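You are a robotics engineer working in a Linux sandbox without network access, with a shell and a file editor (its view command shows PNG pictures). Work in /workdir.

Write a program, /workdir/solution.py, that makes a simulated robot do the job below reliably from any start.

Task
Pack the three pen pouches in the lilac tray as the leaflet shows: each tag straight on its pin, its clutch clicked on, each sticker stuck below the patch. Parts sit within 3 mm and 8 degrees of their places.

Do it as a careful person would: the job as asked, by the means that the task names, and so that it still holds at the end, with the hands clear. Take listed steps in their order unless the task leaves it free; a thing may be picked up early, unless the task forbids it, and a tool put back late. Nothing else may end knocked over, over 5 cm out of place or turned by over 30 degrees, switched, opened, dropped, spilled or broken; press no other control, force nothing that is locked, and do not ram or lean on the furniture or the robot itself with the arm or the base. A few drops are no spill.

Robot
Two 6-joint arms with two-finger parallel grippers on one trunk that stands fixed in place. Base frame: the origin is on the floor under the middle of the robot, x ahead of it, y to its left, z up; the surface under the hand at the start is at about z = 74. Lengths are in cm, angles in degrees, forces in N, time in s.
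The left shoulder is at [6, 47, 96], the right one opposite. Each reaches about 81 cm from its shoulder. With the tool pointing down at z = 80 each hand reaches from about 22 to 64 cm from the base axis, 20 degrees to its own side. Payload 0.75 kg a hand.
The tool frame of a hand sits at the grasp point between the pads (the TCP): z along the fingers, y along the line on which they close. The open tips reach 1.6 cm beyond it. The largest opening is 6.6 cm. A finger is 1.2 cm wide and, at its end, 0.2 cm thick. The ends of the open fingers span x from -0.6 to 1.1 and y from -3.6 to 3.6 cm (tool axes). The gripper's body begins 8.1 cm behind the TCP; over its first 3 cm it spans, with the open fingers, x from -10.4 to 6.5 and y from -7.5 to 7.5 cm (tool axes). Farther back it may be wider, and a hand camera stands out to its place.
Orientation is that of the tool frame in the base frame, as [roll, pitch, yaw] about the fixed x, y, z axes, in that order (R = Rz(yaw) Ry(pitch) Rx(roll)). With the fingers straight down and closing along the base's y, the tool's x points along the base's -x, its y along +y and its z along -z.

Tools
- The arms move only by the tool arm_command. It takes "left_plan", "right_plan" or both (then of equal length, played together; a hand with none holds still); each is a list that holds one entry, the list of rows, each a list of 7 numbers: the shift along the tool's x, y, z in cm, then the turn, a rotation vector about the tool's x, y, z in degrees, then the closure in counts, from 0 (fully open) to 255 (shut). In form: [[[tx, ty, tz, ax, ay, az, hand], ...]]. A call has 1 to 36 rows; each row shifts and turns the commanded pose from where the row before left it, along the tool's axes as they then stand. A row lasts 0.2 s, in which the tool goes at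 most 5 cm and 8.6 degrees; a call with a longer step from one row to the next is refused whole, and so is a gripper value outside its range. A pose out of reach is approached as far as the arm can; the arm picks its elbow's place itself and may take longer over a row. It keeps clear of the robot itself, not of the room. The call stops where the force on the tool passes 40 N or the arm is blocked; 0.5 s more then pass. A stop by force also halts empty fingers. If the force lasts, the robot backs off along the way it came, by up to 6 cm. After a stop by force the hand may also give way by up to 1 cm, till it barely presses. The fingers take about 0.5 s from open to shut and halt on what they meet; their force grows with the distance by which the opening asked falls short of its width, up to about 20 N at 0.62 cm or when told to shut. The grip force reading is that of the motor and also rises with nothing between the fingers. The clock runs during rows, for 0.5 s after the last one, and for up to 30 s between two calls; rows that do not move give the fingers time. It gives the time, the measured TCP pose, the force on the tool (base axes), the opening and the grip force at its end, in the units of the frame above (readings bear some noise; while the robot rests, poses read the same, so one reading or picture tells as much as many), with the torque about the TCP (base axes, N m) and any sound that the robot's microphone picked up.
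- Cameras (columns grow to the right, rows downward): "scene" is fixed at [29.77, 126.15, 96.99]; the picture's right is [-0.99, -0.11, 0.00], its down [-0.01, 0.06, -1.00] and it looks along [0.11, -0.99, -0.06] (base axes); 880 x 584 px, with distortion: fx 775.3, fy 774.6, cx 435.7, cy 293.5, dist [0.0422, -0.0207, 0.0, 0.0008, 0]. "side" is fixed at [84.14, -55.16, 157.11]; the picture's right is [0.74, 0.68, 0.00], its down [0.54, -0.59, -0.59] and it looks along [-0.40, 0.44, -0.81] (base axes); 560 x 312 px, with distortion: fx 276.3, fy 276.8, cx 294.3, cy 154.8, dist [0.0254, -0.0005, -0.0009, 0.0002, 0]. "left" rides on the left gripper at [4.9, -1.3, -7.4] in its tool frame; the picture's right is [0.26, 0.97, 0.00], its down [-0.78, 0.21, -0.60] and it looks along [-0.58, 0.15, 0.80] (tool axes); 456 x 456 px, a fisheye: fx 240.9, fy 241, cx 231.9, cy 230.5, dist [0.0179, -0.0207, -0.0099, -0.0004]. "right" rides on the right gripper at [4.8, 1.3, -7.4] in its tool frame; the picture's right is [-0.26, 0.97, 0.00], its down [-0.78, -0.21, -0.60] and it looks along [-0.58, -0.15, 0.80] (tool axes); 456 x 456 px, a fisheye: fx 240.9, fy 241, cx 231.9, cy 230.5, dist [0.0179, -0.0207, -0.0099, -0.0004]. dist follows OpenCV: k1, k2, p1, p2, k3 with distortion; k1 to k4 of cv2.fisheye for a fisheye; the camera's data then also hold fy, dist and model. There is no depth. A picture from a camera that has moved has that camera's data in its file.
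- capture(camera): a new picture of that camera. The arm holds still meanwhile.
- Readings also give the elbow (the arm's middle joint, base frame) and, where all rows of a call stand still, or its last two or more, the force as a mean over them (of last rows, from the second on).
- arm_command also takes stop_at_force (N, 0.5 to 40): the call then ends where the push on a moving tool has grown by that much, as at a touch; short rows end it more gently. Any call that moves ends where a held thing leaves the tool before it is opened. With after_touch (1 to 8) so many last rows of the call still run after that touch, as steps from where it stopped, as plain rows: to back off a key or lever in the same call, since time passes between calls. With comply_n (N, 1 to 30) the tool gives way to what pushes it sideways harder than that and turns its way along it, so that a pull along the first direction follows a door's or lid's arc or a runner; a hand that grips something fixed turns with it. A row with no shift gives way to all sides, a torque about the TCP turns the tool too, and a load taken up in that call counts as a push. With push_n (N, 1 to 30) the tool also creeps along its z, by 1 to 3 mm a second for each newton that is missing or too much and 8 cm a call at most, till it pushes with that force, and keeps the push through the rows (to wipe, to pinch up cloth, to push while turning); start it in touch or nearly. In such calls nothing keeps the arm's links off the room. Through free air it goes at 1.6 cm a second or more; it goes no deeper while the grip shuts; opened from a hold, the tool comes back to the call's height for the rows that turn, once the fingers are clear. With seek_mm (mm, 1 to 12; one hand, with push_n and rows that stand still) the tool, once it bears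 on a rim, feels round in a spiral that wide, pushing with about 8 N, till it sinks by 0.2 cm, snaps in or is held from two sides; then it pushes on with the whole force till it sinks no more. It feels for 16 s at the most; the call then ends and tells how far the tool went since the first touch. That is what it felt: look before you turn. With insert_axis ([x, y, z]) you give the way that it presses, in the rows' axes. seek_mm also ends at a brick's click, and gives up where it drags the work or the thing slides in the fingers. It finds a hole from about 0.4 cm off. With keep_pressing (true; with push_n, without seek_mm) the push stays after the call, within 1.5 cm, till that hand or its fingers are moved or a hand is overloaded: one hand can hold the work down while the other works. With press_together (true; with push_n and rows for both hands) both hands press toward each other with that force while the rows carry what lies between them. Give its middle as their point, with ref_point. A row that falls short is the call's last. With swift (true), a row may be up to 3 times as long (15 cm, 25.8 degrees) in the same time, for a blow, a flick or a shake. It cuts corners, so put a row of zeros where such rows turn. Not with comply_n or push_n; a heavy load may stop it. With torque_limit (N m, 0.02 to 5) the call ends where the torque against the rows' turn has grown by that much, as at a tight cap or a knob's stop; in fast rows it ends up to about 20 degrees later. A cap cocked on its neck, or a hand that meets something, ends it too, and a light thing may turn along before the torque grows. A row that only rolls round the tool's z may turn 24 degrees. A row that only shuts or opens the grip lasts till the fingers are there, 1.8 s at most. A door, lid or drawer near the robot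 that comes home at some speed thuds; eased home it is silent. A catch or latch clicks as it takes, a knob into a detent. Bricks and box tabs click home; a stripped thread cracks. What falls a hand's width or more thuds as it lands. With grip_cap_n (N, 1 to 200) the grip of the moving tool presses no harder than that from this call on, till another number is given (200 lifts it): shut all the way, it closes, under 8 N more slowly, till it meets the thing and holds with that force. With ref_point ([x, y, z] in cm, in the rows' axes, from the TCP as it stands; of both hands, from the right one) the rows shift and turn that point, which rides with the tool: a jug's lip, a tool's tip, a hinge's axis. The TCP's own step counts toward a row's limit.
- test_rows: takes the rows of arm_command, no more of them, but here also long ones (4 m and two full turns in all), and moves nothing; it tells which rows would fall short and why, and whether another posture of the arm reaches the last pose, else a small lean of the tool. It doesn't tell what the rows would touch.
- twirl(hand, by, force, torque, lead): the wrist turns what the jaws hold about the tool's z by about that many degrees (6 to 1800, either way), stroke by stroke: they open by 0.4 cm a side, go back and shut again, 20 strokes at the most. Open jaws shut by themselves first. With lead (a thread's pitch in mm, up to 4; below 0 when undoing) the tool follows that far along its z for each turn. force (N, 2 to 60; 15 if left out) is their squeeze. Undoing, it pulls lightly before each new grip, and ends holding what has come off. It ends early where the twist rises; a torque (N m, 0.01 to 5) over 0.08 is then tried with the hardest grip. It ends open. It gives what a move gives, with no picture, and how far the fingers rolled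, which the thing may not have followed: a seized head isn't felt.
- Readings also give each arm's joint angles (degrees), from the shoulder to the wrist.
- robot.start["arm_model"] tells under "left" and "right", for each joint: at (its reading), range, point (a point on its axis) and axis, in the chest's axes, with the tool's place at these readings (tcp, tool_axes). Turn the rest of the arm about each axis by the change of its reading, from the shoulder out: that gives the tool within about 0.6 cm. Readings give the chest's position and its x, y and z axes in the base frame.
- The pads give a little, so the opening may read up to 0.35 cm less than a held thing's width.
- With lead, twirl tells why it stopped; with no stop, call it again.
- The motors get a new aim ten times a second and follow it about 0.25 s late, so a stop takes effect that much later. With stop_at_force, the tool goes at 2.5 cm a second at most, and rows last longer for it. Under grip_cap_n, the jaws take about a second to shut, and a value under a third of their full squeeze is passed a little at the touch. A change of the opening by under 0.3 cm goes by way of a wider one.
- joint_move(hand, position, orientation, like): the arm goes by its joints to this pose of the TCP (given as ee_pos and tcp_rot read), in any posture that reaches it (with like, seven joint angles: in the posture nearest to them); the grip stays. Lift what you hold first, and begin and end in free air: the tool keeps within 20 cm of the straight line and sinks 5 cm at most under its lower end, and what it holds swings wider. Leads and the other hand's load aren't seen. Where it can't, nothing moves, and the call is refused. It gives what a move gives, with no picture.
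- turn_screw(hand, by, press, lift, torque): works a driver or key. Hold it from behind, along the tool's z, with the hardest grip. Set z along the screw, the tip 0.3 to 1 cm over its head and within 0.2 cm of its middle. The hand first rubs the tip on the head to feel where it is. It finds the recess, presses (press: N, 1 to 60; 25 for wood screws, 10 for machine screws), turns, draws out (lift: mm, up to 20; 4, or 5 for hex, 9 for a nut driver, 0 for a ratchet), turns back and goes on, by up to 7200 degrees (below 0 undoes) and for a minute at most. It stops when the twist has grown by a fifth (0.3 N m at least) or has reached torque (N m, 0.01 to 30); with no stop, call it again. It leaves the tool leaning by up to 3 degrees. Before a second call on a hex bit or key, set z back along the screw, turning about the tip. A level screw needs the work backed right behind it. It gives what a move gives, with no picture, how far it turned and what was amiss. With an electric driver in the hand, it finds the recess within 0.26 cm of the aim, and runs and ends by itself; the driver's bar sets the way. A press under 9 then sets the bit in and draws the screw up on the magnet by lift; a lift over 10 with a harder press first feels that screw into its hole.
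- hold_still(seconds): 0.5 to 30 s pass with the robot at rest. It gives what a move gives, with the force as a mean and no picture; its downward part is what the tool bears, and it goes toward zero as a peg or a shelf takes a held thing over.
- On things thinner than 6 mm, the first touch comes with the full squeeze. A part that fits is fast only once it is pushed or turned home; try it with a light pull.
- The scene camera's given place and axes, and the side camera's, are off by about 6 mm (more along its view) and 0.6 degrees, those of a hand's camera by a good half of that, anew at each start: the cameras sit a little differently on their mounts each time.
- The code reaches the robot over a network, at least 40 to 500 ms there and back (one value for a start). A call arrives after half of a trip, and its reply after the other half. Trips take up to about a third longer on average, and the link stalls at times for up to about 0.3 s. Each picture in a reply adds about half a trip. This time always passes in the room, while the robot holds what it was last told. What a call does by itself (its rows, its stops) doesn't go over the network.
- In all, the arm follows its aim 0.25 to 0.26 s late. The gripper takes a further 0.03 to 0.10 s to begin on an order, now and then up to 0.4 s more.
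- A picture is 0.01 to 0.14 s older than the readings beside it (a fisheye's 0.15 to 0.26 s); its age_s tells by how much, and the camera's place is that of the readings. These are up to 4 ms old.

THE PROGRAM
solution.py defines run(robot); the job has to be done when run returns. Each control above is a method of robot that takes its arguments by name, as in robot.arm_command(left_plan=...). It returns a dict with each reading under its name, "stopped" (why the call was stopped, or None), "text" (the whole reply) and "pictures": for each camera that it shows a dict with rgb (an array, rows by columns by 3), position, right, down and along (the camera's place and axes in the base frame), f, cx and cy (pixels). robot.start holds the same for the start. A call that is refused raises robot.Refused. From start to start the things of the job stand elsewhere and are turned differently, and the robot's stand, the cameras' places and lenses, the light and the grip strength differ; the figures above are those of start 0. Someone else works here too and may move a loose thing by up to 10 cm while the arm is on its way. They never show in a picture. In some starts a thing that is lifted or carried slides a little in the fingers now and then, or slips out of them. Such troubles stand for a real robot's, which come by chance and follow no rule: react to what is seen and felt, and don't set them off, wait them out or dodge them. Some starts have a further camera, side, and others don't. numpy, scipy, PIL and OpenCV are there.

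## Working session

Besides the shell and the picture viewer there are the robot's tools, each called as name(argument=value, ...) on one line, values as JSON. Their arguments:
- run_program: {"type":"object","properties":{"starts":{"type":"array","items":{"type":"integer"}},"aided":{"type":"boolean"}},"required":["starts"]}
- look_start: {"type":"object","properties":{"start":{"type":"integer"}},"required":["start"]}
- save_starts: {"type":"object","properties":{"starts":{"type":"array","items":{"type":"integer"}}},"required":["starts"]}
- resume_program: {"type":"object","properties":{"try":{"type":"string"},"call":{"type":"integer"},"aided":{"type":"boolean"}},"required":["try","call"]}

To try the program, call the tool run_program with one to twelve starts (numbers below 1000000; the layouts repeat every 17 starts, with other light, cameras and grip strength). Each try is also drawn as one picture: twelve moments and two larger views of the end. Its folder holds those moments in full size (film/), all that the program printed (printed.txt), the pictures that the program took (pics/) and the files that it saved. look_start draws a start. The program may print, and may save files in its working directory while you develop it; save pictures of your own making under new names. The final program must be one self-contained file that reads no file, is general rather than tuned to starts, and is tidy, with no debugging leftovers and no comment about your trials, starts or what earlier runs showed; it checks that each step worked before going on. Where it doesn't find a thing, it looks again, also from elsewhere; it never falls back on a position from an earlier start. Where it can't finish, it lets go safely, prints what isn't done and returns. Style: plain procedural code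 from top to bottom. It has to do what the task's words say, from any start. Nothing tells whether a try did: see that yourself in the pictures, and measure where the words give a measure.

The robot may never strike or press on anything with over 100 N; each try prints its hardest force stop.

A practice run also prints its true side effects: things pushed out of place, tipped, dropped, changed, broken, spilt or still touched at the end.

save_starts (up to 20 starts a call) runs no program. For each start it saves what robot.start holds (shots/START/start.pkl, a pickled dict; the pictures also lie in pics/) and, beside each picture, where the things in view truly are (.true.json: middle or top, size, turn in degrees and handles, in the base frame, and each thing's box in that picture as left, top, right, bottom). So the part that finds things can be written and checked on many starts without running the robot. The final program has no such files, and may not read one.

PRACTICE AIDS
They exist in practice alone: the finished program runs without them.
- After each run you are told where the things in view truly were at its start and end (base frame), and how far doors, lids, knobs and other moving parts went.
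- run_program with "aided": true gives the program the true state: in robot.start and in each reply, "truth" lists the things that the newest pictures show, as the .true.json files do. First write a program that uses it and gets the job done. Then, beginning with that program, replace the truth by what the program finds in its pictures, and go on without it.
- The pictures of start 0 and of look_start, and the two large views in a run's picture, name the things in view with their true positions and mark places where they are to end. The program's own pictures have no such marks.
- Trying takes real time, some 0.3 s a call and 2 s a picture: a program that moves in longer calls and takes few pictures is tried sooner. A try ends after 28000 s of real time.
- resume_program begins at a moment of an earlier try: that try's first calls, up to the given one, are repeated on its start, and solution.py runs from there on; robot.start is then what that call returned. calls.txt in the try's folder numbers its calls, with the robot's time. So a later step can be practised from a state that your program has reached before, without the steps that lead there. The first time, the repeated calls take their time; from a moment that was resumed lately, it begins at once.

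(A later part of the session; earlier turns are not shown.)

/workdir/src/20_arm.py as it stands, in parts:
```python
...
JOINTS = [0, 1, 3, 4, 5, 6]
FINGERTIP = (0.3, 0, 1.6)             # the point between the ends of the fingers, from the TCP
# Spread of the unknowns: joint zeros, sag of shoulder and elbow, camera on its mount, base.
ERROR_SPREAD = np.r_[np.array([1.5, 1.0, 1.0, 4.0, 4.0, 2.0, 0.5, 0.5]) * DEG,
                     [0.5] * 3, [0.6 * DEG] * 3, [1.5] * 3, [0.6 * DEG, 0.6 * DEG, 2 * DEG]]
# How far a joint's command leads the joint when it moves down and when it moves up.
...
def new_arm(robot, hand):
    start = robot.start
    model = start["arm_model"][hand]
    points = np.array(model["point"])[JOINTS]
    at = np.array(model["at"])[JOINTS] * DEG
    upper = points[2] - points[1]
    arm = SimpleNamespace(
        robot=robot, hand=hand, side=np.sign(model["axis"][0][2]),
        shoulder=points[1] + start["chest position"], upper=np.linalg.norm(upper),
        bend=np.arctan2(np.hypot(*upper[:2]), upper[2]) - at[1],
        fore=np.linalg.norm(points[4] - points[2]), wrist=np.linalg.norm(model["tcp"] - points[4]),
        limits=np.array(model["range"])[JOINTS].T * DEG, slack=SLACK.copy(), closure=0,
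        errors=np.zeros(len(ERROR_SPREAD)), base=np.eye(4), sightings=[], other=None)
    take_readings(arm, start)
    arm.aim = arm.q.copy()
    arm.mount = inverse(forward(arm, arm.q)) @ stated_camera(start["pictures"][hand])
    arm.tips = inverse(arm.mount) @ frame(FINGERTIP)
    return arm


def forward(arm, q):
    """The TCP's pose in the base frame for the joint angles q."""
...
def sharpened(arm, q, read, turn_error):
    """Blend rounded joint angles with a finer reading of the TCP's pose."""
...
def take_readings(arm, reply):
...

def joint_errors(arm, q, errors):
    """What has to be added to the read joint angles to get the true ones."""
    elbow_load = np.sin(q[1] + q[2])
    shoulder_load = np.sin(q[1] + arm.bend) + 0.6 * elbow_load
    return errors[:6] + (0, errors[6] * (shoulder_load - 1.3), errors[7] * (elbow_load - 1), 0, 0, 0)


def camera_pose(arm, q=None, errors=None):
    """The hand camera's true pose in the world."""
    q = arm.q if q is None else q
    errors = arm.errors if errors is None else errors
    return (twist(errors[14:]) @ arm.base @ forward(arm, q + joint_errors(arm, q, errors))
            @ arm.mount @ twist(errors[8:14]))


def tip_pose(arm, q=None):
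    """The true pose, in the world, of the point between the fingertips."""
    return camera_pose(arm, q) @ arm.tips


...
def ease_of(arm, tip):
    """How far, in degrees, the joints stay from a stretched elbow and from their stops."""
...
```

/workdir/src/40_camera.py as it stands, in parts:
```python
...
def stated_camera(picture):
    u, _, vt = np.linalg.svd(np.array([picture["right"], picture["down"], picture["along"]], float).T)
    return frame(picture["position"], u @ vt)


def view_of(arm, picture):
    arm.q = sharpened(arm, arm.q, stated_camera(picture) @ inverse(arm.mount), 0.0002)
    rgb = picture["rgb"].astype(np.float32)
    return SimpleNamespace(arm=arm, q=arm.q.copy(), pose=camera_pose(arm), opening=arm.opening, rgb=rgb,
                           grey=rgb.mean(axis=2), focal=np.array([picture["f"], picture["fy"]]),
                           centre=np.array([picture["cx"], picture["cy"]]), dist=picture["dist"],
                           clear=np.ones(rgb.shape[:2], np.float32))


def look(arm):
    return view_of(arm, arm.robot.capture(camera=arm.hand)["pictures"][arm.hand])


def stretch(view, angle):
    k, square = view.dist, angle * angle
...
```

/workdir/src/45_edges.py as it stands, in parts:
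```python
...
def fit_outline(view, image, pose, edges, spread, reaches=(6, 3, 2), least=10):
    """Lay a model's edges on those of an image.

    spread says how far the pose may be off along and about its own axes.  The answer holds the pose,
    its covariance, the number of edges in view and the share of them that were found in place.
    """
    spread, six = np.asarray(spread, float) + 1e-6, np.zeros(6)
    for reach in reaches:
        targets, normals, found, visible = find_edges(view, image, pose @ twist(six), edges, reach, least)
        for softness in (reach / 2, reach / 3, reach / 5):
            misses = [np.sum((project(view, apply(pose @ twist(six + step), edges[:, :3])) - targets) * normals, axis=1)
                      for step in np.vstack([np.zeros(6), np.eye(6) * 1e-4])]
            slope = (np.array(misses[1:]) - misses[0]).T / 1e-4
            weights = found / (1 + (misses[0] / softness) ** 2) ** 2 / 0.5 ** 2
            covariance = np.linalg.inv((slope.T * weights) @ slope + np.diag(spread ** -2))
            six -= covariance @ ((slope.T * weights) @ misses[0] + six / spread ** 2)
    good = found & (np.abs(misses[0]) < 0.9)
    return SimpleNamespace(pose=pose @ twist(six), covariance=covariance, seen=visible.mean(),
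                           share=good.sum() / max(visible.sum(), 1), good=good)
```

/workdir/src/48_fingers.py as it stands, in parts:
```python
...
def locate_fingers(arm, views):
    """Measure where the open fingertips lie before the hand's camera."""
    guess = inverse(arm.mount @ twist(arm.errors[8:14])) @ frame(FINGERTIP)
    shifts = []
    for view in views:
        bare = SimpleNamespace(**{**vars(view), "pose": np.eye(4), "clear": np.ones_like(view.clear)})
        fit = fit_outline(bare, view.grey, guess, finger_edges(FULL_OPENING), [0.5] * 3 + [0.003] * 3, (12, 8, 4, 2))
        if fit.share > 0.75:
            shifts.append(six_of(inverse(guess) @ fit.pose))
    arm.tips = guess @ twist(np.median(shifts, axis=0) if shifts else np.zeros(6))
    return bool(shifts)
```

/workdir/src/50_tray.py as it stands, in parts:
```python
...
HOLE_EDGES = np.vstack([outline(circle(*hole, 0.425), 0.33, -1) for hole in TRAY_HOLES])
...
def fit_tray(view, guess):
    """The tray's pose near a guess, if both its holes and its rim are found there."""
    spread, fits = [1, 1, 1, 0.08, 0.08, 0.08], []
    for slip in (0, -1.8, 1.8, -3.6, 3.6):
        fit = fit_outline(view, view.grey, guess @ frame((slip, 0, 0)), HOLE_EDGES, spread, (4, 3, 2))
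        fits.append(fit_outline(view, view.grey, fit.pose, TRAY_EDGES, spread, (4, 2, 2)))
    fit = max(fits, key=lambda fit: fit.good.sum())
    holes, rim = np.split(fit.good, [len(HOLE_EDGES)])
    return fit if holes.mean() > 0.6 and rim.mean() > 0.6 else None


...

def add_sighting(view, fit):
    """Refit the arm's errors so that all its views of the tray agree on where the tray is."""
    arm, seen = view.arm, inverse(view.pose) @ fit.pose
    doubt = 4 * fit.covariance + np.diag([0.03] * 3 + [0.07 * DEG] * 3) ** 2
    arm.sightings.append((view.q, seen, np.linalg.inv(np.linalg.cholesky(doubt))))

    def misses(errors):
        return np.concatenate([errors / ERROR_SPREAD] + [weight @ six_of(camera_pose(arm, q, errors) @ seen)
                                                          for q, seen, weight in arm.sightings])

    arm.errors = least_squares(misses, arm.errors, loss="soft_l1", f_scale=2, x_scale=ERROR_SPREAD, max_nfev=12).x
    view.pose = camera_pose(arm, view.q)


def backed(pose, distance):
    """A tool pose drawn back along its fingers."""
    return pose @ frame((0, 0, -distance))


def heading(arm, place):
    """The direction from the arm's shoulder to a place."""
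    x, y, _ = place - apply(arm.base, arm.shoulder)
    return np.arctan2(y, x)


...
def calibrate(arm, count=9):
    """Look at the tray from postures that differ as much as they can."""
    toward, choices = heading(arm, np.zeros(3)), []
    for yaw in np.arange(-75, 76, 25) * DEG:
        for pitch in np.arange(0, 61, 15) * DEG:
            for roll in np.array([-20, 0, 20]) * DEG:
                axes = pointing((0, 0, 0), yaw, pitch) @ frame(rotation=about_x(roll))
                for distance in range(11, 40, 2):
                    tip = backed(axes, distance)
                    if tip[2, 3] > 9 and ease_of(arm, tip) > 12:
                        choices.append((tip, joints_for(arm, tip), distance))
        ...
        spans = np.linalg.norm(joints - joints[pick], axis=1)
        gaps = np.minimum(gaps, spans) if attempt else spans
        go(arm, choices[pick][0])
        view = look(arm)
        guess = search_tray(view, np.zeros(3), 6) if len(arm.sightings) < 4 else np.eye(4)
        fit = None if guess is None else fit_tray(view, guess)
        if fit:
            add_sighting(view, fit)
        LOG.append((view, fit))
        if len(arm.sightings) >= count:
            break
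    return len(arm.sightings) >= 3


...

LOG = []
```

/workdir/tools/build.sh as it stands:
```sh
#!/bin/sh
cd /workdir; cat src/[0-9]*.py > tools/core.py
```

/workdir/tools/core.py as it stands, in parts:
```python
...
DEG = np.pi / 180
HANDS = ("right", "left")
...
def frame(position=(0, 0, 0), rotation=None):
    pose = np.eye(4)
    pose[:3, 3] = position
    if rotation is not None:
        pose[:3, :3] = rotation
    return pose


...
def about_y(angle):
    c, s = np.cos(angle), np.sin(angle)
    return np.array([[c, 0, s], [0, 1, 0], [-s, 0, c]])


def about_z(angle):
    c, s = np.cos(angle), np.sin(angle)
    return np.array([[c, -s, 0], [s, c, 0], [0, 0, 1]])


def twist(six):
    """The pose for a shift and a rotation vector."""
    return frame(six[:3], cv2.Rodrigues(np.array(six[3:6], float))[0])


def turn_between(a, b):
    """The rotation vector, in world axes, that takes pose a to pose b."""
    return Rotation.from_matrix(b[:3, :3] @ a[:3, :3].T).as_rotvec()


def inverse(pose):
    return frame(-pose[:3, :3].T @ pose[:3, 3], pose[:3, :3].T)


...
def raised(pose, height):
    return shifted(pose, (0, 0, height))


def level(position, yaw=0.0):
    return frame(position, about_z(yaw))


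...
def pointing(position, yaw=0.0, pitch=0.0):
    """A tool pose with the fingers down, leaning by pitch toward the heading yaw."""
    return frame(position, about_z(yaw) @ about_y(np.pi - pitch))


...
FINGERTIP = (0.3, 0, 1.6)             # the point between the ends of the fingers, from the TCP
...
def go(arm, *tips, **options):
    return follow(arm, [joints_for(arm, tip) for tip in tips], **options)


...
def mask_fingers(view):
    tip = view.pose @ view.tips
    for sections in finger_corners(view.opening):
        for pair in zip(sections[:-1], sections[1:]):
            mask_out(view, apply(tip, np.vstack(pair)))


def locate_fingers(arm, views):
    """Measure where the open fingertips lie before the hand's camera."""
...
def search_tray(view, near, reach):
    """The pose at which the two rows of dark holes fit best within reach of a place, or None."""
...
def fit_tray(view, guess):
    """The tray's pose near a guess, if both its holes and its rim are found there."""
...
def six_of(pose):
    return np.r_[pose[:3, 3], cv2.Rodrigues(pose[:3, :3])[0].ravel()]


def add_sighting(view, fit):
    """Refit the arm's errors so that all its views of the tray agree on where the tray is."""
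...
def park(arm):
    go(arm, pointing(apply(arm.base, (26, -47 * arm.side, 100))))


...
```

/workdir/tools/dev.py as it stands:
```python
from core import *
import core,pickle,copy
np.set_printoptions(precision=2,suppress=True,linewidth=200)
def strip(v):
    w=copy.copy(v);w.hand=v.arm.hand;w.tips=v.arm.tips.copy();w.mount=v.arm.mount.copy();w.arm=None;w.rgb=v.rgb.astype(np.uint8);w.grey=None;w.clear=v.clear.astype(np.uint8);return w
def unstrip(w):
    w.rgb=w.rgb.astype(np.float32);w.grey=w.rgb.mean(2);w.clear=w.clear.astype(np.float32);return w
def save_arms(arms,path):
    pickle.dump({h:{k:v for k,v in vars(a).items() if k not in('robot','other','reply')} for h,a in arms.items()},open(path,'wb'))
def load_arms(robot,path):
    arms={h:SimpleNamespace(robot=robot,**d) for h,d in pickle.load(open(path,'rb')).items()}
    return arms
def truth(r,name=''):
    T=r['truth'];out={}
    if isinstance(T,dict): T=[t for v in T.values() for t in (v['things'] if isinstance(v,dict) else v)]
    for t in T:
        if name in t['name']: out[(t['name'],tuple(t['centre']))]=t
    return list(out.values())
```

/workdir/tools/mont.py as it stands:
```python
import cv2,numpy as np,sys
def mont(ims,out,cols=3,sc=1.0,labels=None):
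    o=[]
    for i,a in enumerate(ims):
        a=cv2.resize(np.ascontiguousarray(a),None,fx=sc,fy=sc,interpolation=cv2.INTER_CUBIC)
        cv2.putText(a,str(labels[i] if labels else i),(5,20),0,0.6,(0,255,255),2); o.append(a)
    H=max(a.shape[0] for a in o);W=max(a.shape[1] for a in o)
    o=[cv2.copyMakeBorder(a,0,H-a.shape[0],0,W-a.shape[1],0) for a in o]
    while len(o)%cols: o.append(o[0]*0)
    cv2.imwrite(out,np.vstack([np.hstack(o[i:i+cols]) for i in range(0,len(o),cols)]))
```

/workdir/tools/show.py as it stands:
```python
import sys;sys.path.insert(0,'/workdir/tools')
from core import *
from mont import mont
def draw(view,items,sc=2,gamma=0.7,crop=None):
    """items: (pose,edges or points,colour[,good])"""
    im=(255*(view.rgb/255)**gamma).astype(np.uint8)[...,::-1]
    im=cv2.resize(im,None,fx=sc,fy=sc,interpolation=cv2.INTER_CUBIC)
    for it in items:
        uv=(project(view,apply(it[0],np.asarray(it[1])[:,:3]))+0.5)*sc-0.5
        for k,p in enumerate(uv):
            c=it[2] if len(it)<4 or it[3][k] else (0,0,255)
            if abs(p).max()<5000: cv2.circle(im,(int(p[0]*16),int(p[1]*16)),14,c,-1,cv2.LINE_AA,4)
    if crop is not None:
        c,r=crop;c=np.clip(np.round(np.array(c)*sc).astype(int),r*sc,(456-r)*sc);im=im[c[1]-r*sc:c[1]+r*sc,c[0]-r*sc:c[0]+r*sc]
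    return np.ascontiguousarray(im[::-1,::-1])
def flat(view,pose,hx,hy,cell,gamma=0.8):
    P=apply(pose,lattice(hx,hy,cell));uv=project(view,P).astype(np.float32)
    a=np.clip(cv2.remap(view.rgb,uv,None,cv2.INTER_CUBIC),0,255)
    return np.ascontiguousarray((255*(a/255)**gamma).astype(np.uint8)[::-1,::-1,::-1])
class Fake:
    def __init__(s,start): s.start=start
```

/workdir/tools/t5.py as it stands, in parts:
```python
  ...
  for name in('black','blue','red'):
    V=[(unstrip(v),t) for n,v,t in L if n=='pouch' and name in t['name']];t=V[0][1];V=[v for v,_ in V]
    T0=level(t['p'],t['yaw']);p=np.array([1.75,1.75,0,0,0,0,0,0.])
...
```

View /workdir/v/a.png

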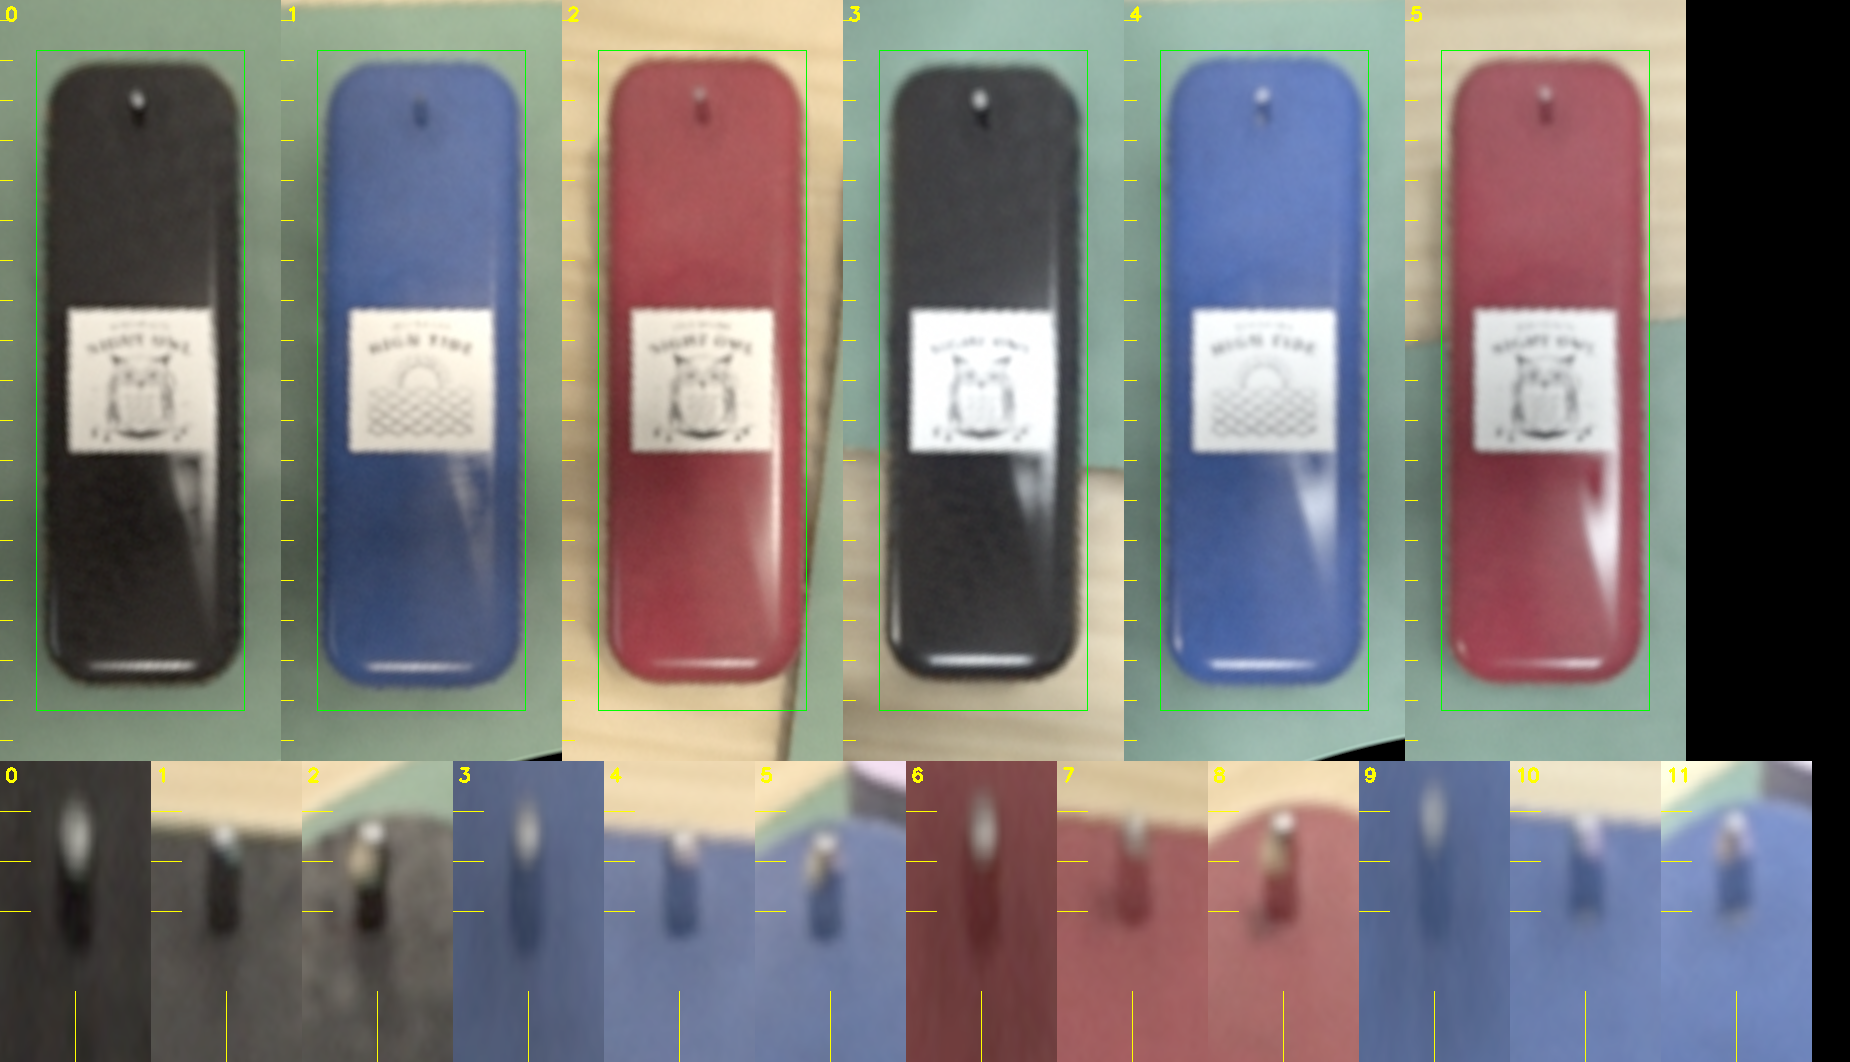

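```bash
cd /workdir && python3 - <<'E'
s=open('src/40_camera.py').read()
a=s.index('def view_of');b=s.index('def look(')
s=s[:a]+'''def view_of(arm, picture):
    arm.q = sharpened(arm, arm.q, stated_camera(picture) @ inverse(arm.mount), 0.0002)
    rgb = picture["rgb"].astype(np.float32)
    view = SimpleNamespace(arm=arm, q=arm.q.copy(), pose=camera_pose(arm), tips=arm.tips, opening=arm.opening,
                           rgb=rgb, grey=rgb.mean(axis=2), focal=np.array([picture["f"], picture["fy"]]),
                           centre=np.array([picture["cx"], picture["cy"]]), dist=picture["dist"])
    rows, columns = np.indices(rgb.shape[:2])
    view.clear = np.float32(np.hypot(columns - view.centre[0], rows - view.centre[1]) < 1.02 * view.focal[0])
    view.clear[:3] = view.clear[-3:] = view.clear[:, :3] = view.clear[:, -3:] = 0
    mask_fingers(view)
    return view


'''+s[b:]
open('src/40_camera.py','w').write(s)
E
sh tools/build.sh
cat > tools/t6.py <<'E'
from show import *; from dev import *
out=[]
for run in('004_start5','004_start7'):
  start,tray,L=pickle.load(open(f'runs/{run}/log.pkl','rb'))
  for hand in HANDS:
    a=new_arm(Fake(start),hand);a.base=inverse(level([*tray[:2],76.5]));R=[r for h,G,r in L if h==hand and h in r['pictures']];V=[]
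    for r in R[:10]:
        take_readings(a,r);v=view_of(a,r['pictures'][hand]);f=fit_tray(v,search_tray(v,np.zeros(3),5));V.append(v)
        if f: add_sighting(v,f)
    print(locate_fingers(a,V));S=[];prev=a.q
    for r in R:
        take_readings(a,r);v=view_of(a,r['pictures'][hand]);f=fit_tray(v,np.eye(4))
        if f: S.append((v.q,inverse(v.pose)@f.pose,f.covariance,np.sign(v.q-prev),f.share))
        prev=v.q
    a.robot=None;out.append((run,a,S));print(run,hand,len(R),len(S),np.array([s[4] for s in S]).min())
pickle.dump(out,open('v/cal.pkl','wb'))
E
python3 tools/t6.py
cat > tools/t7.py <<'E'
from show import *; from dev import *
def chain(a,q):
    s=a.side;R0=about_z(s*q[0]);P1=a.shoulder;aa=q[1]+a.bend;b=q[1]+q[2]
    P2=P1+R0@(a.upper*np.sin(aa),0,a.upper*np.cos(aa));P4=P2+R0@(a.fore*np.sin(b),0,a.fore*np.cos(b))
    R3=R0@about_y(b);R4=R3@about_z(s*q[3]);R5=R4@about_y(q[4]);R6=R5@about_z(s*q[5])
    return [P1,P1,P2,P4,P4,P4],[s*R0[:,2],R0[:,1],R0[:,1],s*R3[:,2],R4[:,1],s*R5[:,2]],R6
def grav(a,q):
    P,A,R=chain(a,q);pts=[(P[1]+P[2])/2,(P[2]+P[4])/2,P[4]+R@(0,0,9)];tau=np.zeros(6)
    for p,m,f in zip(pts,(0.8,0.8,0.9),(2,3,6)):
        for j in range(f): tau[j]+=np.cross(A[j],p-P[j])[2]*m*9.81/100*-1
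    return tau
SP=dict(off=np.array([1.5,1,1,4,4,2])*DEG,cam=np.r_[[.5]*3,[.6*DEG]*3],base=np.r_[[2]*3,.6*DEG,.6*DEG,2*DEG],grav=np.array([.01,.2,.3,1,1,.01])*DEG,
  back=np.ones(6)*.3*DEG,gsign=np.ones(6)*.3*DEG,link=np.ones(3)*.3,scale=np.ones(6)*0.01,sin=np.ones(12)*0.5*DEG)
for run,a,S in pickle.load(open('v/cal.pkl','rb')):
    G=[grav(a,s[0]) for s in S];W=[np.linalg.inv(np.linalg.cholesky(4*s[2]+np.diag([0.02]*3+[0.05*DEG]*3)**2)) for s in S];q0=np.mean([s[0] for s in S],0);g0=np.mean(G,0)
    for extra in([],['fing'],['fing','grav'],['fing','grav','back'],['fing','grav','gsign'],['fing','grav','link'],['fing','grav','scale'],['fing','grav','sin']):
        names=['off','cam','base']+[e for e in extra if e!='fing'];sp=np.concatenate([SP[n] for n in names]);cut=np.cumsum([len(SP[n]) for n in names])[:-1]
        def cams(x):
            p=dict(zip(names,np.split(x*sp,cut)));b=copy.copy(a);l=p.get('link',np.zeros(3));b.upper+=l[0];b.fore+=l[1];b.wrist+=l[2]
            B=twist(p['base'])@a.base;M=a.mount@twist(p['cam']);sn=p.get('sin',np.zeros(12))
            return p,M,[B@forward(b,s[0]+p['off']+p.get('grav',0)*(g-g0)+p.get('back',0)*s[3]+p.get('gsign',0)*np.tanh(g/0.05)*[0,0,0,1,1,0]+p.get('scale',0)*(s[0]-q0)+sn[:6]*np.sin(2*s[0])+sn[6:]*np.cos(2*s[0]))@M for s,g in zip(S,G)]
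        def res(x):
            p,M,C=cams(x);r=[x]+[w@six_of(c@s[1]) for w,c,s in zip(W,C,S)]
            if 'fing' in extra: r.append(((M@a.tips)[:3,3]-FINGERTIP)/0.04)
            return np.concatenate(r)
        r=least_squares(res,np.zeros(len(sp)),loss='soft_l1',f_scale=2,max_nfev=15);p,M,C=cams(r.x)
        E=np.array([np.r_[((inverse(s[1])-c)@a.tips)[:3,3]*10,turn_between(c,inverse(s[1]))/DEG] for c,s in zip(C,S)])
        print(run[4:],a.hand,'+'.join(extra).ljust(16),round(r.cost),E.std(0),(M@a.tips)[:3,3],p[names[-1]]/(DEG if names[-1] not in('link','scale') else 1 if names[-1]=='link' else 0.01) if len(names)>3 else '')
E
python3 tools/t7.py
```

```text
True
004_start5 right 36 22 0.9537815126050421
True
004_start5 left 36 27 0.8162393162393162
True
004_start7 right 36 20 0.9861751152073732
True
004_start7 left 36 23 0.9606986899563319
start5 right                  123 [0.54 0.48 0.26 0.12 0.19 0.11] [0.4  0.04 1.33] 
start5 right fing             135 [0.5  0.51 0.26 0.12 0.19 0.11] [0.39 0.03 1.39] 
start5 right fing+grav        119 [0.45 0.54 0.25 0.12 0.16 0.11] [0.38 0.02 1.6 ] [-0.    0.03  0.02  0.64  0.45  0.  ]
start5 right fing+grav+back   84 [0.45 0.43 0.3  0.1  0.16 0.08] [0.39 0.04 1.57] [ 0.01 -0.05 -0.08 -0.05 -0.08 -0.07]
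start5 right fing+grav+gsign  115 [0.44 0.54 0.26 0.11 0.16 0.12] [0.39 0.02 1.6 ] [ 0.   -0.    0.    0.06  0.08  0.  ]
start5 right fing+grav+link   118 [0.45 0.53 0.25 0.12 0.16 0.11] [0.38 0.03 1.59] [-0.09  0.06  0.01]
start5 right fing+grav+scale  115 [0.46 0.54 0.27 0.11 0.16 0.11] [0.38 0.02 1.6 ] [ 0.04  0.15 -0.26 -0.18 -0.51 -0.12]
start5 right fing+grav+sin    105 [0.46 0.44 0.26 0.1  0.17 0.1 ] [0.4  0.03 1.59] [-0.73 -0.34  0.32 -0.22  0.04 -0.06  0.24 -0.25  0.03  0.41  0.28 -0.03]
start5 left                  103 [0.55 0.37 0.51 0.18 0.19 0.13] [ 0.38 -0.05  1.39] 
start5 left fing             111 [0.56 0.37 0.52 0.18 0.19 0.12] [ 0.37 -0.05  1.43] 
start5 left fing+grav        102 [0.56 0.4  0.49 0.19 0.2  0.12] [ 0.37 -0.05  1.57] [ 0.   -0.03  0.18  0.41  0.15  0.  ]
start5 left fing+grav+back   93 [0.55 0.42 0.5  0.19 0.2  0.11] [ 0.36 -0.05  1.57] [ 0.   -0.    0.01 -0.06  0.   -0.05]
start5 left fing+grav+gsign  100 [0.56 0.38 0.49 0.19 0.2  0.13] [ 0.37 -0.05  1.57] [ 0.   -0.   -0.    0.06  0.03  0.  ]
start5 left fing+grav+link   99 [0.5  0.41 0.49 0.19 0.19 0.12] [ 0.37 -0.04  1.6 ] [-0.08 -0.07 -0.21]
start5 left fing+grav+scale  96 [0.56 0.41 0.5  0.18 0.21 0.09] [ 0.37 -0.04  1.57] [ 0.04  0.03 -0.24 -0.2   0.29 -0.13]
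start5 left fing+grav+sin    87 [0.57 0.4  0.51 0.17 0.21 0.09] [ 0.37 -0.05  1.58] [ 0.19 -0.21  0.07 -0.   -0.06 -0.04 -0.1   0.13  0.05 -0.18 -0.27  0.1 ]
start7 right                  37 [0.33 0.28 0.23 0.08 0.1  0.09] [0.33 0.02 1.45] 
start7 right fing             41 [0.33 0.27 0.22 0.08 0.1  0.09] [0.33 0.02 1.49] 
start7 right fing+grav        33 [0.36 0.26 0.2  0.07 0.1  0.09] [0.32 0.02 1.59] [-0.   -0.02 -0.07  0.4   0.31  0.  ]
start7 right fing+grav+back   30 [0.35 0.25 0.21 0.06 0.1  0.08] [0.32 0.02 1.59] [ 0.01 -0.    0.01 -0.02 -0.   -0.03]
start7 right fing+grav+gsign  33 [0.35 0.26 0.21 0.06 0.1  0.09] [0.32 0.02 1.59] [ 0.    0.   -0.   -0.04  0.01  0.  ]
start7 right fing+grav+link   33 [0.35 0.25 0.19 0.06 0.1  0.09] [0.32 0.01 1.6 ] [-0.03  0.06 -0.01]
start7 right fing+grav+scale  31 [0.36 0.25 0.18 0.07 0.1  0.08] [0.32 0.01 1.59] [ 0.09 -0.42  0.1   0.54  0.13 -0.04]
start7 right fing+grav+sin    30 [0.34 0.25 0.19 0.07 0.1  0.08] [0.32 0.01 1.6 ] [ 0.13  0.19 -0.11  0.22 -0.05 -0.02 -0.05  0.08 -0.03  0.02 -0.07  0.03]
start7 left                  28 [0.32 0.23 0.28 0.06 0.09 0.04] [0.37 0.02 1.47] 
start7 left fing             32 [0.32 0.24 0.28 0.06 0.09 0.04] [0.36 0.02 1.52] 
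start7 left fing+grav        27 [0.31 0.24 0.27 0.07 0.1  0.03] [0.35 0.02 1.58] [-0.   -0.03  0.08 -0.03  0.2   0.  ]
start7 left fing+grav+back   25 [0.31 0.24 0.26 0.08 0.1  0.03] [0.35 0.02 1.58] [-0.   -0.01 -0.01 -0.01 -0.01 -0.01]
start7 left fing+grav+gsign  26 [0.3  0.24 0.27 0.07 0.1  0.03] [0.35 0.02 1.58] [-0.   -0.    0.   -0.03 -0.01  0.  ]
start7 left fing+grav+link   26 [0.28 0.21 0.26 0.06 0.09 0.04] [0.36 0.02 1.6 ] [-0.06 -0.1  -0.12]
start7 left fing+grav+scale  26 [0.29 0.21 0.28 0.06 0.1  0.03] [0.36 0.02 1.58] [-0.12 -0.06 -0.32 -0.15 -0.16 -0.02]
start7 left fing+grav+sin    24 [0.29 0.2  0.28 0.06 0.1  0.03] [0.36 0.02 1.58] [ 0.13 -0.19  0.16 -0.02 -0.07 -0.01 -0.   -0.01  0.04  0.04  0.05  0.  ]
```

```bash
cd /workdir && python3 - <<'E'
s=open('src/20_arm.py').read()
s=s.replace("FINGERTIP = (0.3, 0, 1.6) ","FINGERTIP = (0.35, 0, 1.6)")
s=s.replace('''# Spread of the unknowns: joint zeros, sag of shoulder and elbow, camera on its mount, base.
ERROR_SPREAD = np.r_[np.array([1.5, 1.0, 1.0, 4.0, 4.0, 2.0, 0.5, 0.5]) * DEG,
                     [0.5] * 3, [0.6 * DEG] * 3, [1.5] * 3, [0.6 * DEG, 0.6 * DEG, 2 * DEG]]''','''# Spread of an arm's unknowns: joint zeros; sag of shoulder, elbow and wrist; camera mount; base.
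ERROR_SPREAD = np.r_[np.array([1.5, 1.0, 1.0, 4.0, 4.0, 2.0, 0.4, 0.3, 0.2]) * DEG,
                     0.5, 0.5, 0.8, [0.6 * DEG] * 3, [2.5] * 3, [0.4 * DEG, 0.4 * DEG, 2 * DEG]]
MOUNT, BASE = slice(9, 15), slice(15, 21)''')
a=s.index('def joint_errors');b=s.index('def camera_pose')
s=s[:a]+'''def joint_errors(arm, q, errors):
    """What has to be added to the read joint angles to get the true ones."""
    lean, roll, sag = q[1] + q[2], arm.side * q[3], errors[8] + 0.25 * DEG
    return errors[:6] + (0, errors[6] * (np.sin(q[1] + arm.bend) + 0.6 * np.sin(lean) - 1.3),
                         errors[7] * (np.sin(lean) - 1), -sag * arm.side * np.sin(lean) * np.sin(roll) * np.sin(q[4]),
                         sag * (np.cos(lean) * np.sin(q[4]) + np.sin(lean) * np.cos(roll) * np.cos(q[4])), 0)


'''+s[b:]
s=s.replace("errors[14:]","errors[BASE]").replace("errors[8:14]","errors[MOUNT]").replace("sightings=[], other=None","sightings=[], fingers_seen=False")
open('src/20_arm.py','w').write(s)
s=open('src/48_fingers.py').read().replace("errors[8:14]","errors[MOUNT]").replace("    return bool(shifts)","    arm.fingers_seen = bool(shifts)")
open('src/48_fingers.py','w').write(s)
s=open('src/45_edges.py').read().replace("good=good)","good=good, visible=visible)")
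open('src/45_edges.py','w').write(s)
s=open('src/50_tray.py').read()
s=s.replace('''    holes, rim = np.split(fit.good, [len(HOLE_EDGES)])
    return fit if holes.mean() > 0.6 and rim.mean() > 0.6 else None''','''    rim = slice(len(HOLE_EDGES), None)
    return fit if fit.seen > 0.55 and fit.share > 0.7 and fit.good[rim].sum() > 0.7 * fit.visible[rim].sum() > 20 else None''')
a=s.index('def add_sighting');b=s.index('def backed')
s=s[:a]+'''def add_sighting(view, fit):
    doubt = 4 * fit.covariance + np.diag([0.03] * 3 + [0.07 * DEG] * 3) ** 2
    view.arm.sightings.append((view.q, inverse(view.pose) @ fit.pose, np.linalg.inv(np.linalg.cholesky(doubt))))
    refit(view.arm)
    view.pose = camera_pose(view.arm, view.q)


def refit(arm):
    """Choose the arm's errors so that its views agree on where the tray and its own fingertips are."""
    def misses(errors):
        fingers = ((arm.mount @ twist(errors[MOUNT]) @ arm.tips)[:3, 3] - FINGERTIP) / 0.04
        return np.concatenate([errors / ERROR_SPREAD, fingers * arm.fingers_seen]
                              + [weight @ six_of(camera_pose(arm, q, errors) @ seen) for q, seen, weight in arm.sightings])

    arm.errors = least_squares(misses, arm.errors, loss="soft_l1", f_scale=2, x_scale=ERROR_SPREAD, max_nfev=15).x
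    if not arm.fingers_seen:
        arm.tips = inverse(arm.mount @ twist(arm.errors[MOUNT])) @ frame(FINGERTIP)


'''+s[b:]
s=s.replace('''    toward, choices = heading(arm, np.zeros(3)), []''','''    choices, views = [], []''')
s=s.replace('''        LOG.append((view, fit))
        if len(arm.sightings) >= count:
            break
''','''        views.append(view)
        if len(arm.sightings) >= count:
            break
    locate_fingers(arm, views)
    refit(arm)
''').replace("\n\nLOG = []\n","\n\n")
open('src/50_tray.py','w').write(s)
E
sh tools/build.sh
cat > tools/t6.py <<'E'
from show import *; from dev import *
for s in(0,5):
    L=pickle.load(open(f'runs/010_start{s}/log.pkl','rb'));A=load_arms(None,f'runs/010_start{s}/arms2.pkl')
    for h,a in A.items():
        a.errors=np.insert(a.errors,8,0);a.fingers_seen=True;refit(a);print(a.errors[:9]/DEG,a.errors[BASE][3:]/DEG,(a.mount@twist(a.errors[MOUNT])@a.tips)[:3,3])
    for n,v,t in L: v.pose=camera_pose(A[v.hand],v.q);v.tips=A[v.hand].tips
    pickle.dump(L,open(f'runs/010_start{s}/log.pkl','wb'));save_arms(A,f'runs/010_start{s}/arms3.pkl')
E
python3 tools/t6.py; python3 tools/t5.py
```

```text
[-0.16 -0.41 -0.41  1.03 -3.3  -3.23 -0.13 -0.32 -0.02] [0.18 0.33 0.2 ] [ 0.33 -0.    1.5 ]
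[ 0.26 -0.17 -0.01 -1.31  1.92  1.91 -0.06  0.   -0.24] [ 0.16  0.1  -0.13] [0.33 0.   1.62]
[-0.47  0.25 -0.26  2.63 -2.47 -0.39 -0.04 -0.18 -0.31] [-0.08 -0.15 -0.55] [0.4  0.01 1.6 ]
[ 0.06 -0.34 -0.08 -0.01  2.42  1.42 -0.   -0.05 -0.18] [-0.07  0.27  0.12] [ 0.35 -0.04  1.58]
0 black 6 [1.78 1.78] [-0.41  0.02 -0.1 ] [-0.61 -0.62 -0.73] top 3.2002727918446396 0.3612593122964836
     [-0.76 -0.58  1.58  0.23] 0.95
     [-0.03  0.02 -0.2   0.06] 0.93
     [ 0.6   0.27 -0.51  0.06] 0.95
     [ 0.22 -1.21 -0.42  0.24] 1.0
     [-0.52 -0.06  0.1  -0.09] 1.0
     [-0.08 -0.64 -0.36  0.08] 1.0
0 blue 6 [1.77 1.79] [-0.4  -0.02 -0.13] [ 0.3  -0.74 -0.11] top 3.1749378288153025 0.3150375834840554
     [-0.17 -0.18  0.25  0.11] 1.0
     [-0.07 -0.24 -1.08 -0.31] 1.0
     [ 1.1   0.65 -1.29  0.12] 1.0
     [ 0.03 -0.75 -0.08  0.33] 1.0
     [ 0.61  0.36 -0.81  0.08] 1.0
     [-0.23 -0.14 -0.25  0.6 ] 1.0
0 red 6 [1.76 1.76] [-0.4   0.01 -0.08] [ 0.05  0.06 -0.33] top 3.2234782560533546 0.25618784666134753
     [-0.54 -0.14  0.74  0.03] 0.96
     [ 0.04 -0.1   0.   -0.01] 0.98
     [ 0.22  0.28 -0.21  0.08] 1.0
     [ 0.07 -0.25 -0.09 -0.03] 1.0
     [-1.7  -0.15  0.76  0.03] 1.0
     [-0.62  0.82  0.35 -0.  ] 1.0
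5 black 6 [1.77 1.77] [-0.42  0.04 -0.09] [-0.18 -0.41  0.14] top 3.2066800210077275 0.33709074263342065
     [-1.03 -0.8   4.03  0.34] 1.0
     [-0.04  0.15  0.1   0.03] 0.98
     [ 0.24 -0.01 -0.28 -0.01] 1.0
     [ 0.18 -0.79 -0.06  0.06] 1.0
     [-1.03 -0.01  0.5   0.03] 1.0
     [-0.46 -0.74 -0.36 -0.09] 1.0
5 blue 6 [1.77 1.77] [-0.39  0.05 -0.09] [ 0.85 -0.12 -0.15] top 3.2149380623830837 0.35047723081932536
     [-0.57 -0.35  1.09  0.21] 1.0
     [ 0.13 -0.02  0.06  0.04] 0.93
     [ 0.47  0.16 -0.24  0.26] 1.0
     [ 0.01 -0.57  0.22  0.24] 0.82
     [-1.11  0.02  0.4   0.48] 1.0
     [-0.7   0.63  0.28  0.5 ] 0.98
5 red 6 [1.76 1.76] [-0.43  0.05 -0.02] [0.49 0.45 0.51] top 3.276423016367687 0.3513150430589807
     [-0.89 -0.34  1.82  0.32] 0.96
     [ 0.15  0.1  -0.24 -0.11] 0.91
     [ 0.15  0.3  -0.42  0.06] 1.0
     [ 0.26 -0.45 -0.09 -0.27] 1.0
     [-1.85 -0.2   0.67 -0.09] 1.0
     [-0.68  1.03  0.5  -0.12] 1.0
```

```bash
cd /workdir && for g in 1.6 2.2; do sed "s/V=\[v for v,_ in V\]/V=[v for v,_ in V]\n    for v in V: v.grey=255*((v.rgb\/255)**$g).mean(2)/" tools/t5.py > /tmp/t5.py; cp /tmp/t5.py tools/t5b.py; python3 tools/t5b.py | awk 'NR%7==1 || NR%7==2 || NR%7==4|| NR%7==6' | cut -c1-110; done
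```

```text
0 black 6 [1.76 1.76] [-0.41  0.01 -0.11] [-0.24 -0.64 -0.7 ] top 3.1916502000295424 0.3422531457465442
     [-0.59 -0.43  0.6   0.38] 0.89
     [ 0.49  0.23 -0.23  0.1 ] 0.96
     [ 0.02 -0.   -0.34 -0.04] 1.0
0 blue 6 [1.76 1.78] [-0.4  -0.03 -0.12] [ 0.34 -0.61 -0.06] top 3.1776421639385717 0.3553937717934673
     [-0.13 -0.13  0.06  0.09] 1.0
     [ 0.9   0.63 -0.97  0.1 ] 1.0
     [ 0.51  0.36 -0.74  0.01] 1.0
0 red 6 [1.75 1.75] [-0.4   0.   -0.08] [ 0.02  0.01 -0.3 ] top 3.2208433999639396 0.24522631263360142
     [-0.38 -0.1   0.11  0.11] 1.0
     [ 0.18  0.27 -0.11  0.05] 1.0
     [-1.21 -0.1   0.31 -0.03] 1.0
5 black 6 [1.76 1.75] [-0.42  0.03 -0.1 ] [ 0.12 -0.24  0.18] top 3.1998978544953474 0.2928949786370968
     [-0.78 -0.46  2.72  0.07] 0.96
     [ 0.2  -0.02 -0.16 -0.01] 1.0
     [-0.35  0.08 -0.14  0.12] 1.0
5 blue 6 [1.76 1.76] [-0.39  0.05 -0.08] [ 0.74 -0.19 -0.17] top 3.2202818320902367 0.3990456514598012
     [-0.42 -0.33  0.29  0.2 ] 1.0
     [ 0.48  0.2  -0.26  0.28] 1.0
     [-0.44  0.06 -0.23  0.53] 1.0
5 red 6 [1.75 1.75] [-0.43  0.04 -0.02] [0.56 0.36 0.43] top 3.2760295977233937 0.37400024444981583
     [-0.66 -0.32  0.91  0.36] 0.98
     [ 0.11  0.3  -0.35  0.1 ] 1.0
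     [-1.24 -0.14  0.13  0.05] 1.0
0 black 6 [1.75 1.74] [-0.4   0.01 -0.11] [ 0.11 -0.49 -0.66] top 3.1881185748016776 0.36695563416115395
     [-0.36 -0.26 -0.4   0.17] 0.84
     [0.38 0.19 0.02 0.1 ] 0.96
     [ 0.28  0.   -0.58  0.06] 1.0
0 blue 6 [1.75 1.76] [-0.4  -0.03 -0.12] [ 0.33 -0.49  0.02] top 3.1784889637561378 0.37468537762852094
     [-0.09 -0.11 -0.16  0.09] 1.0
     [ 0.72  0.61 -0.63  0.05] 1.0
     [ 0.3   0.37 -0.52 -0.05] 1.0
0 red 6 [1.75 1.74] [-0.4   0.   -0.08] [ 0.03  0.01 -0.35] top 3.2178134910477354 0.2454782917347826
     [-0.27 -0.05 -0.33  0.01] 1.0
     [ 0.18  0.28 -0.07  0.1 ] 1.0
     [-0.72 -0.03 -0.1   0.02] 1.0
5 black 6 [1.75 1.74] [-0.42  0.03 -0.1 ] [ 0.31 -0.1   0.2 ] top 3.2000206996068385 0.2996424064975309
     [-0.63 -0.53  2.08  0.17] 1.0
     [ 0.14 -0.02 -0.03  0.02] 1.0
     [ 0.13  0.12 -0.63  0.12] 1.0
5 blue 6 [1.76 1.75] [-0.4   0.05 -0.08] [ 0.74 -0.29 -0.22] top 3.2207231920872346 0.3963948038632545
     [-0.25 -0.3  -0.48  0.3 ] 1.0
     [ 0.52  0.21 -0.31  0.33] 1.0
     [ 0.16  0.11 -0.76  0.56] 1.0
5 red 6 [1.74 1.74] [-0.43  0.05 -0.02] [0.58 0.2  0.36] top 3.278571380982143 0.3988205126558354
     [-0.46 -0.24  0.11  0.19] 0.95
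     [ 0.07  0.26 -0.28  0.16] 1.0
     [-0.75 -0.11 -0.32  0.17] 1.0
```

```bash
cd /workdir && sed -i 's/rgb=rgb, grey=rgb.mean(axis=2), focal=np.array(\[picture\["f"\], picture\["fy"\]\]),/rgb=rgb, grey=255 * np.mean((rgb \/ 255) ** 1.9, axis=2),\n                           focal=np.array([picture["f"], picture["fy"]]),/' src/40_camera.py && sed -i 's/w.grey=w.rgb.mean(2)/w.grey=255*((w.rgb\/255)**1.9).mean(2)/' tools/dev.py && sh tools/build.sh && tail -3 runs/010_start0/calls.txt
cat > solution.py <<'E'
import sys;sys.path.insert(0,'/workdir/tools')
from dev import *
def run(robot):
    arms=load_arms(robot,'/workdir/runs/010_start0/arms3.pkl');a=arms['right'];log=[]
    c=np.array([43.3,-12.5,76.5])
    def shot(name,G,info=None):
        if ease_of(a,G)<2: print('skip',name);return
        go(a,raised(tip_pose(a),2),raised(G,2),G);log.append((name,strip(look(a)),info))
    for name,p in(('tag',(35.9,-31.5,76.2)),('tag',(42.5,-31.5,76.2)),('sticker',(42.5,-46.1,76.4)),('sticker',(35.9,-46.1,76.4)),('clutch',(45.8,-39.8,76.2))):
        p=np.array(p)-c
        for yaw,pitch,d in((0,-25,1),(50,-20,1),(-50,-10,1),(0,0,1),(0,30,1.5)):
            shot(name,raised(pointing(p,yaw*DEG,pitch*DEG),d),p)
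    go(a,raised(tip_pose(a),8))
    for x,y,z,pitch,yaw in((20,-12,6,30,0),(22,-13,6,35,15),(22,-10,5,30,10)):
        shot('leaflet',pointing((x,y,z),yaw*DEG,pitch*DEG))
    go(a,pointing((5,-15,14),0,20*DEG));park(a)
    pickle.dump(log,open('log.pkl','wb'));save_arms(arms,'arms.pkl')
E
```

```text
110 208.4 s arm_command
111 208.5 s capture
112 210.7 s arm_command
```

resume_program(try="010_start0", call=112, aided=true)

```text
start 0: the program ran to its end; ended at 311 s after 55 calls; force stops 0; side effects: none; picture: runs/011_start0/film.png
truly, at the start (base frame, cm): black pen pouch middle [42.1, 14.0, 77.0], turned -88.0 degrees; small hang tag middle [35.9, -31.5, 76.2], turned -87.0 degrees; domed sticker middle [35.9, -46.1, 76.3], turned -90.0 degrees; blue pen pouch middle [42.5, 5.5, 77.0], turned -91.0 degrees; small hang tag middle [42.5, -31.5, 76.2], turned -94.0 degrees; domed sticker middle [42.5, -46.1, 76.3], turned -90.0 degrees; red pen pouch middle [47.0, 30.0, 76.1], turned -83.0 degrees; small hang tag middle [49.1, -31.5, 76.2], turned -88.0 degrees; domed sticker middle [49.1, -46.1, 76.3], turned -90.0 degrees; pin clutch middle [45.8, -39.8, 75.5], turned 151.0 degrees; pin clutch middle [31.9, -47.5, 75.5], turned 128.0 degrees; pin clutch middle [59.0, -52.7, 74.6], turned -105.0 degrees; lilac packing tray middle [43.3, -12.5, 75.7], turned -90.0 degrees; green work board middle [42.5, -12.5, 75.0], turned -90.0 degrees
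truly, at the end (base frame, cm): black pen pouch middle [42.1, 14.0, 77.0], turned -88.0 degrees; small hang tag middle [35.9, -31.5, 76.2], turned -87.0 degrees; domed sticker middle [35.9, -46.1, 76.3], turned -90.0 degrees; blue pen pouch middle [42.5, 5.5, 77.0], turned -91.0 degrees; small hang tag middle [42.5, -31.5, 76.2], turned -94.0 degrees; domed sticker middle [42.5, -46.1, 76.3], turned -90.0 degrees; red pen pouch middle [47.0, 30.0, 76.1], turned -83.0 degrees; small hang tag middle [49.1, -31.5, 76.2], turned -88.0 degrees; domed sticker middle [49.1, -46.1, 76.3], turned -90.0 degrees; pin clutch middle [45.8, -39.8, 75.5], turned 151.0 degrees; pin clutch middle [31.9, -47.5, 75.5], turned 128.0 degrees; pin clutch middle [59.0, -52.7, 74.6], turned -105.0 degrees; green work board middle [42.5, -12.5, 75.0], turned -90.0 degrees
skip sticker
skip sticker
```

```bash
cd /workdir && cat > tools/t3.py <<'E'
from show import *; from dev import *
o=[];lab=[]
L=pickle.load(open(f'runs/011_start0/log.pkl','rb'))
for k,(n,v,p) in enumerate(L):
    if n!='leaflet': o.append(flat(unstrip(v),level(p),3.2,3.2,0.02,0.8));lab.append(f"{k}")
mont(o,'v/a.png',6,0.95,lab)
mont([draw(unstrip(v),[],2,0.8) for n,v,p in L if n=='leaflet'][:2],'v/b.png',2,1)
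E
python3 tools/t3.py
```

```text
(no output)
```

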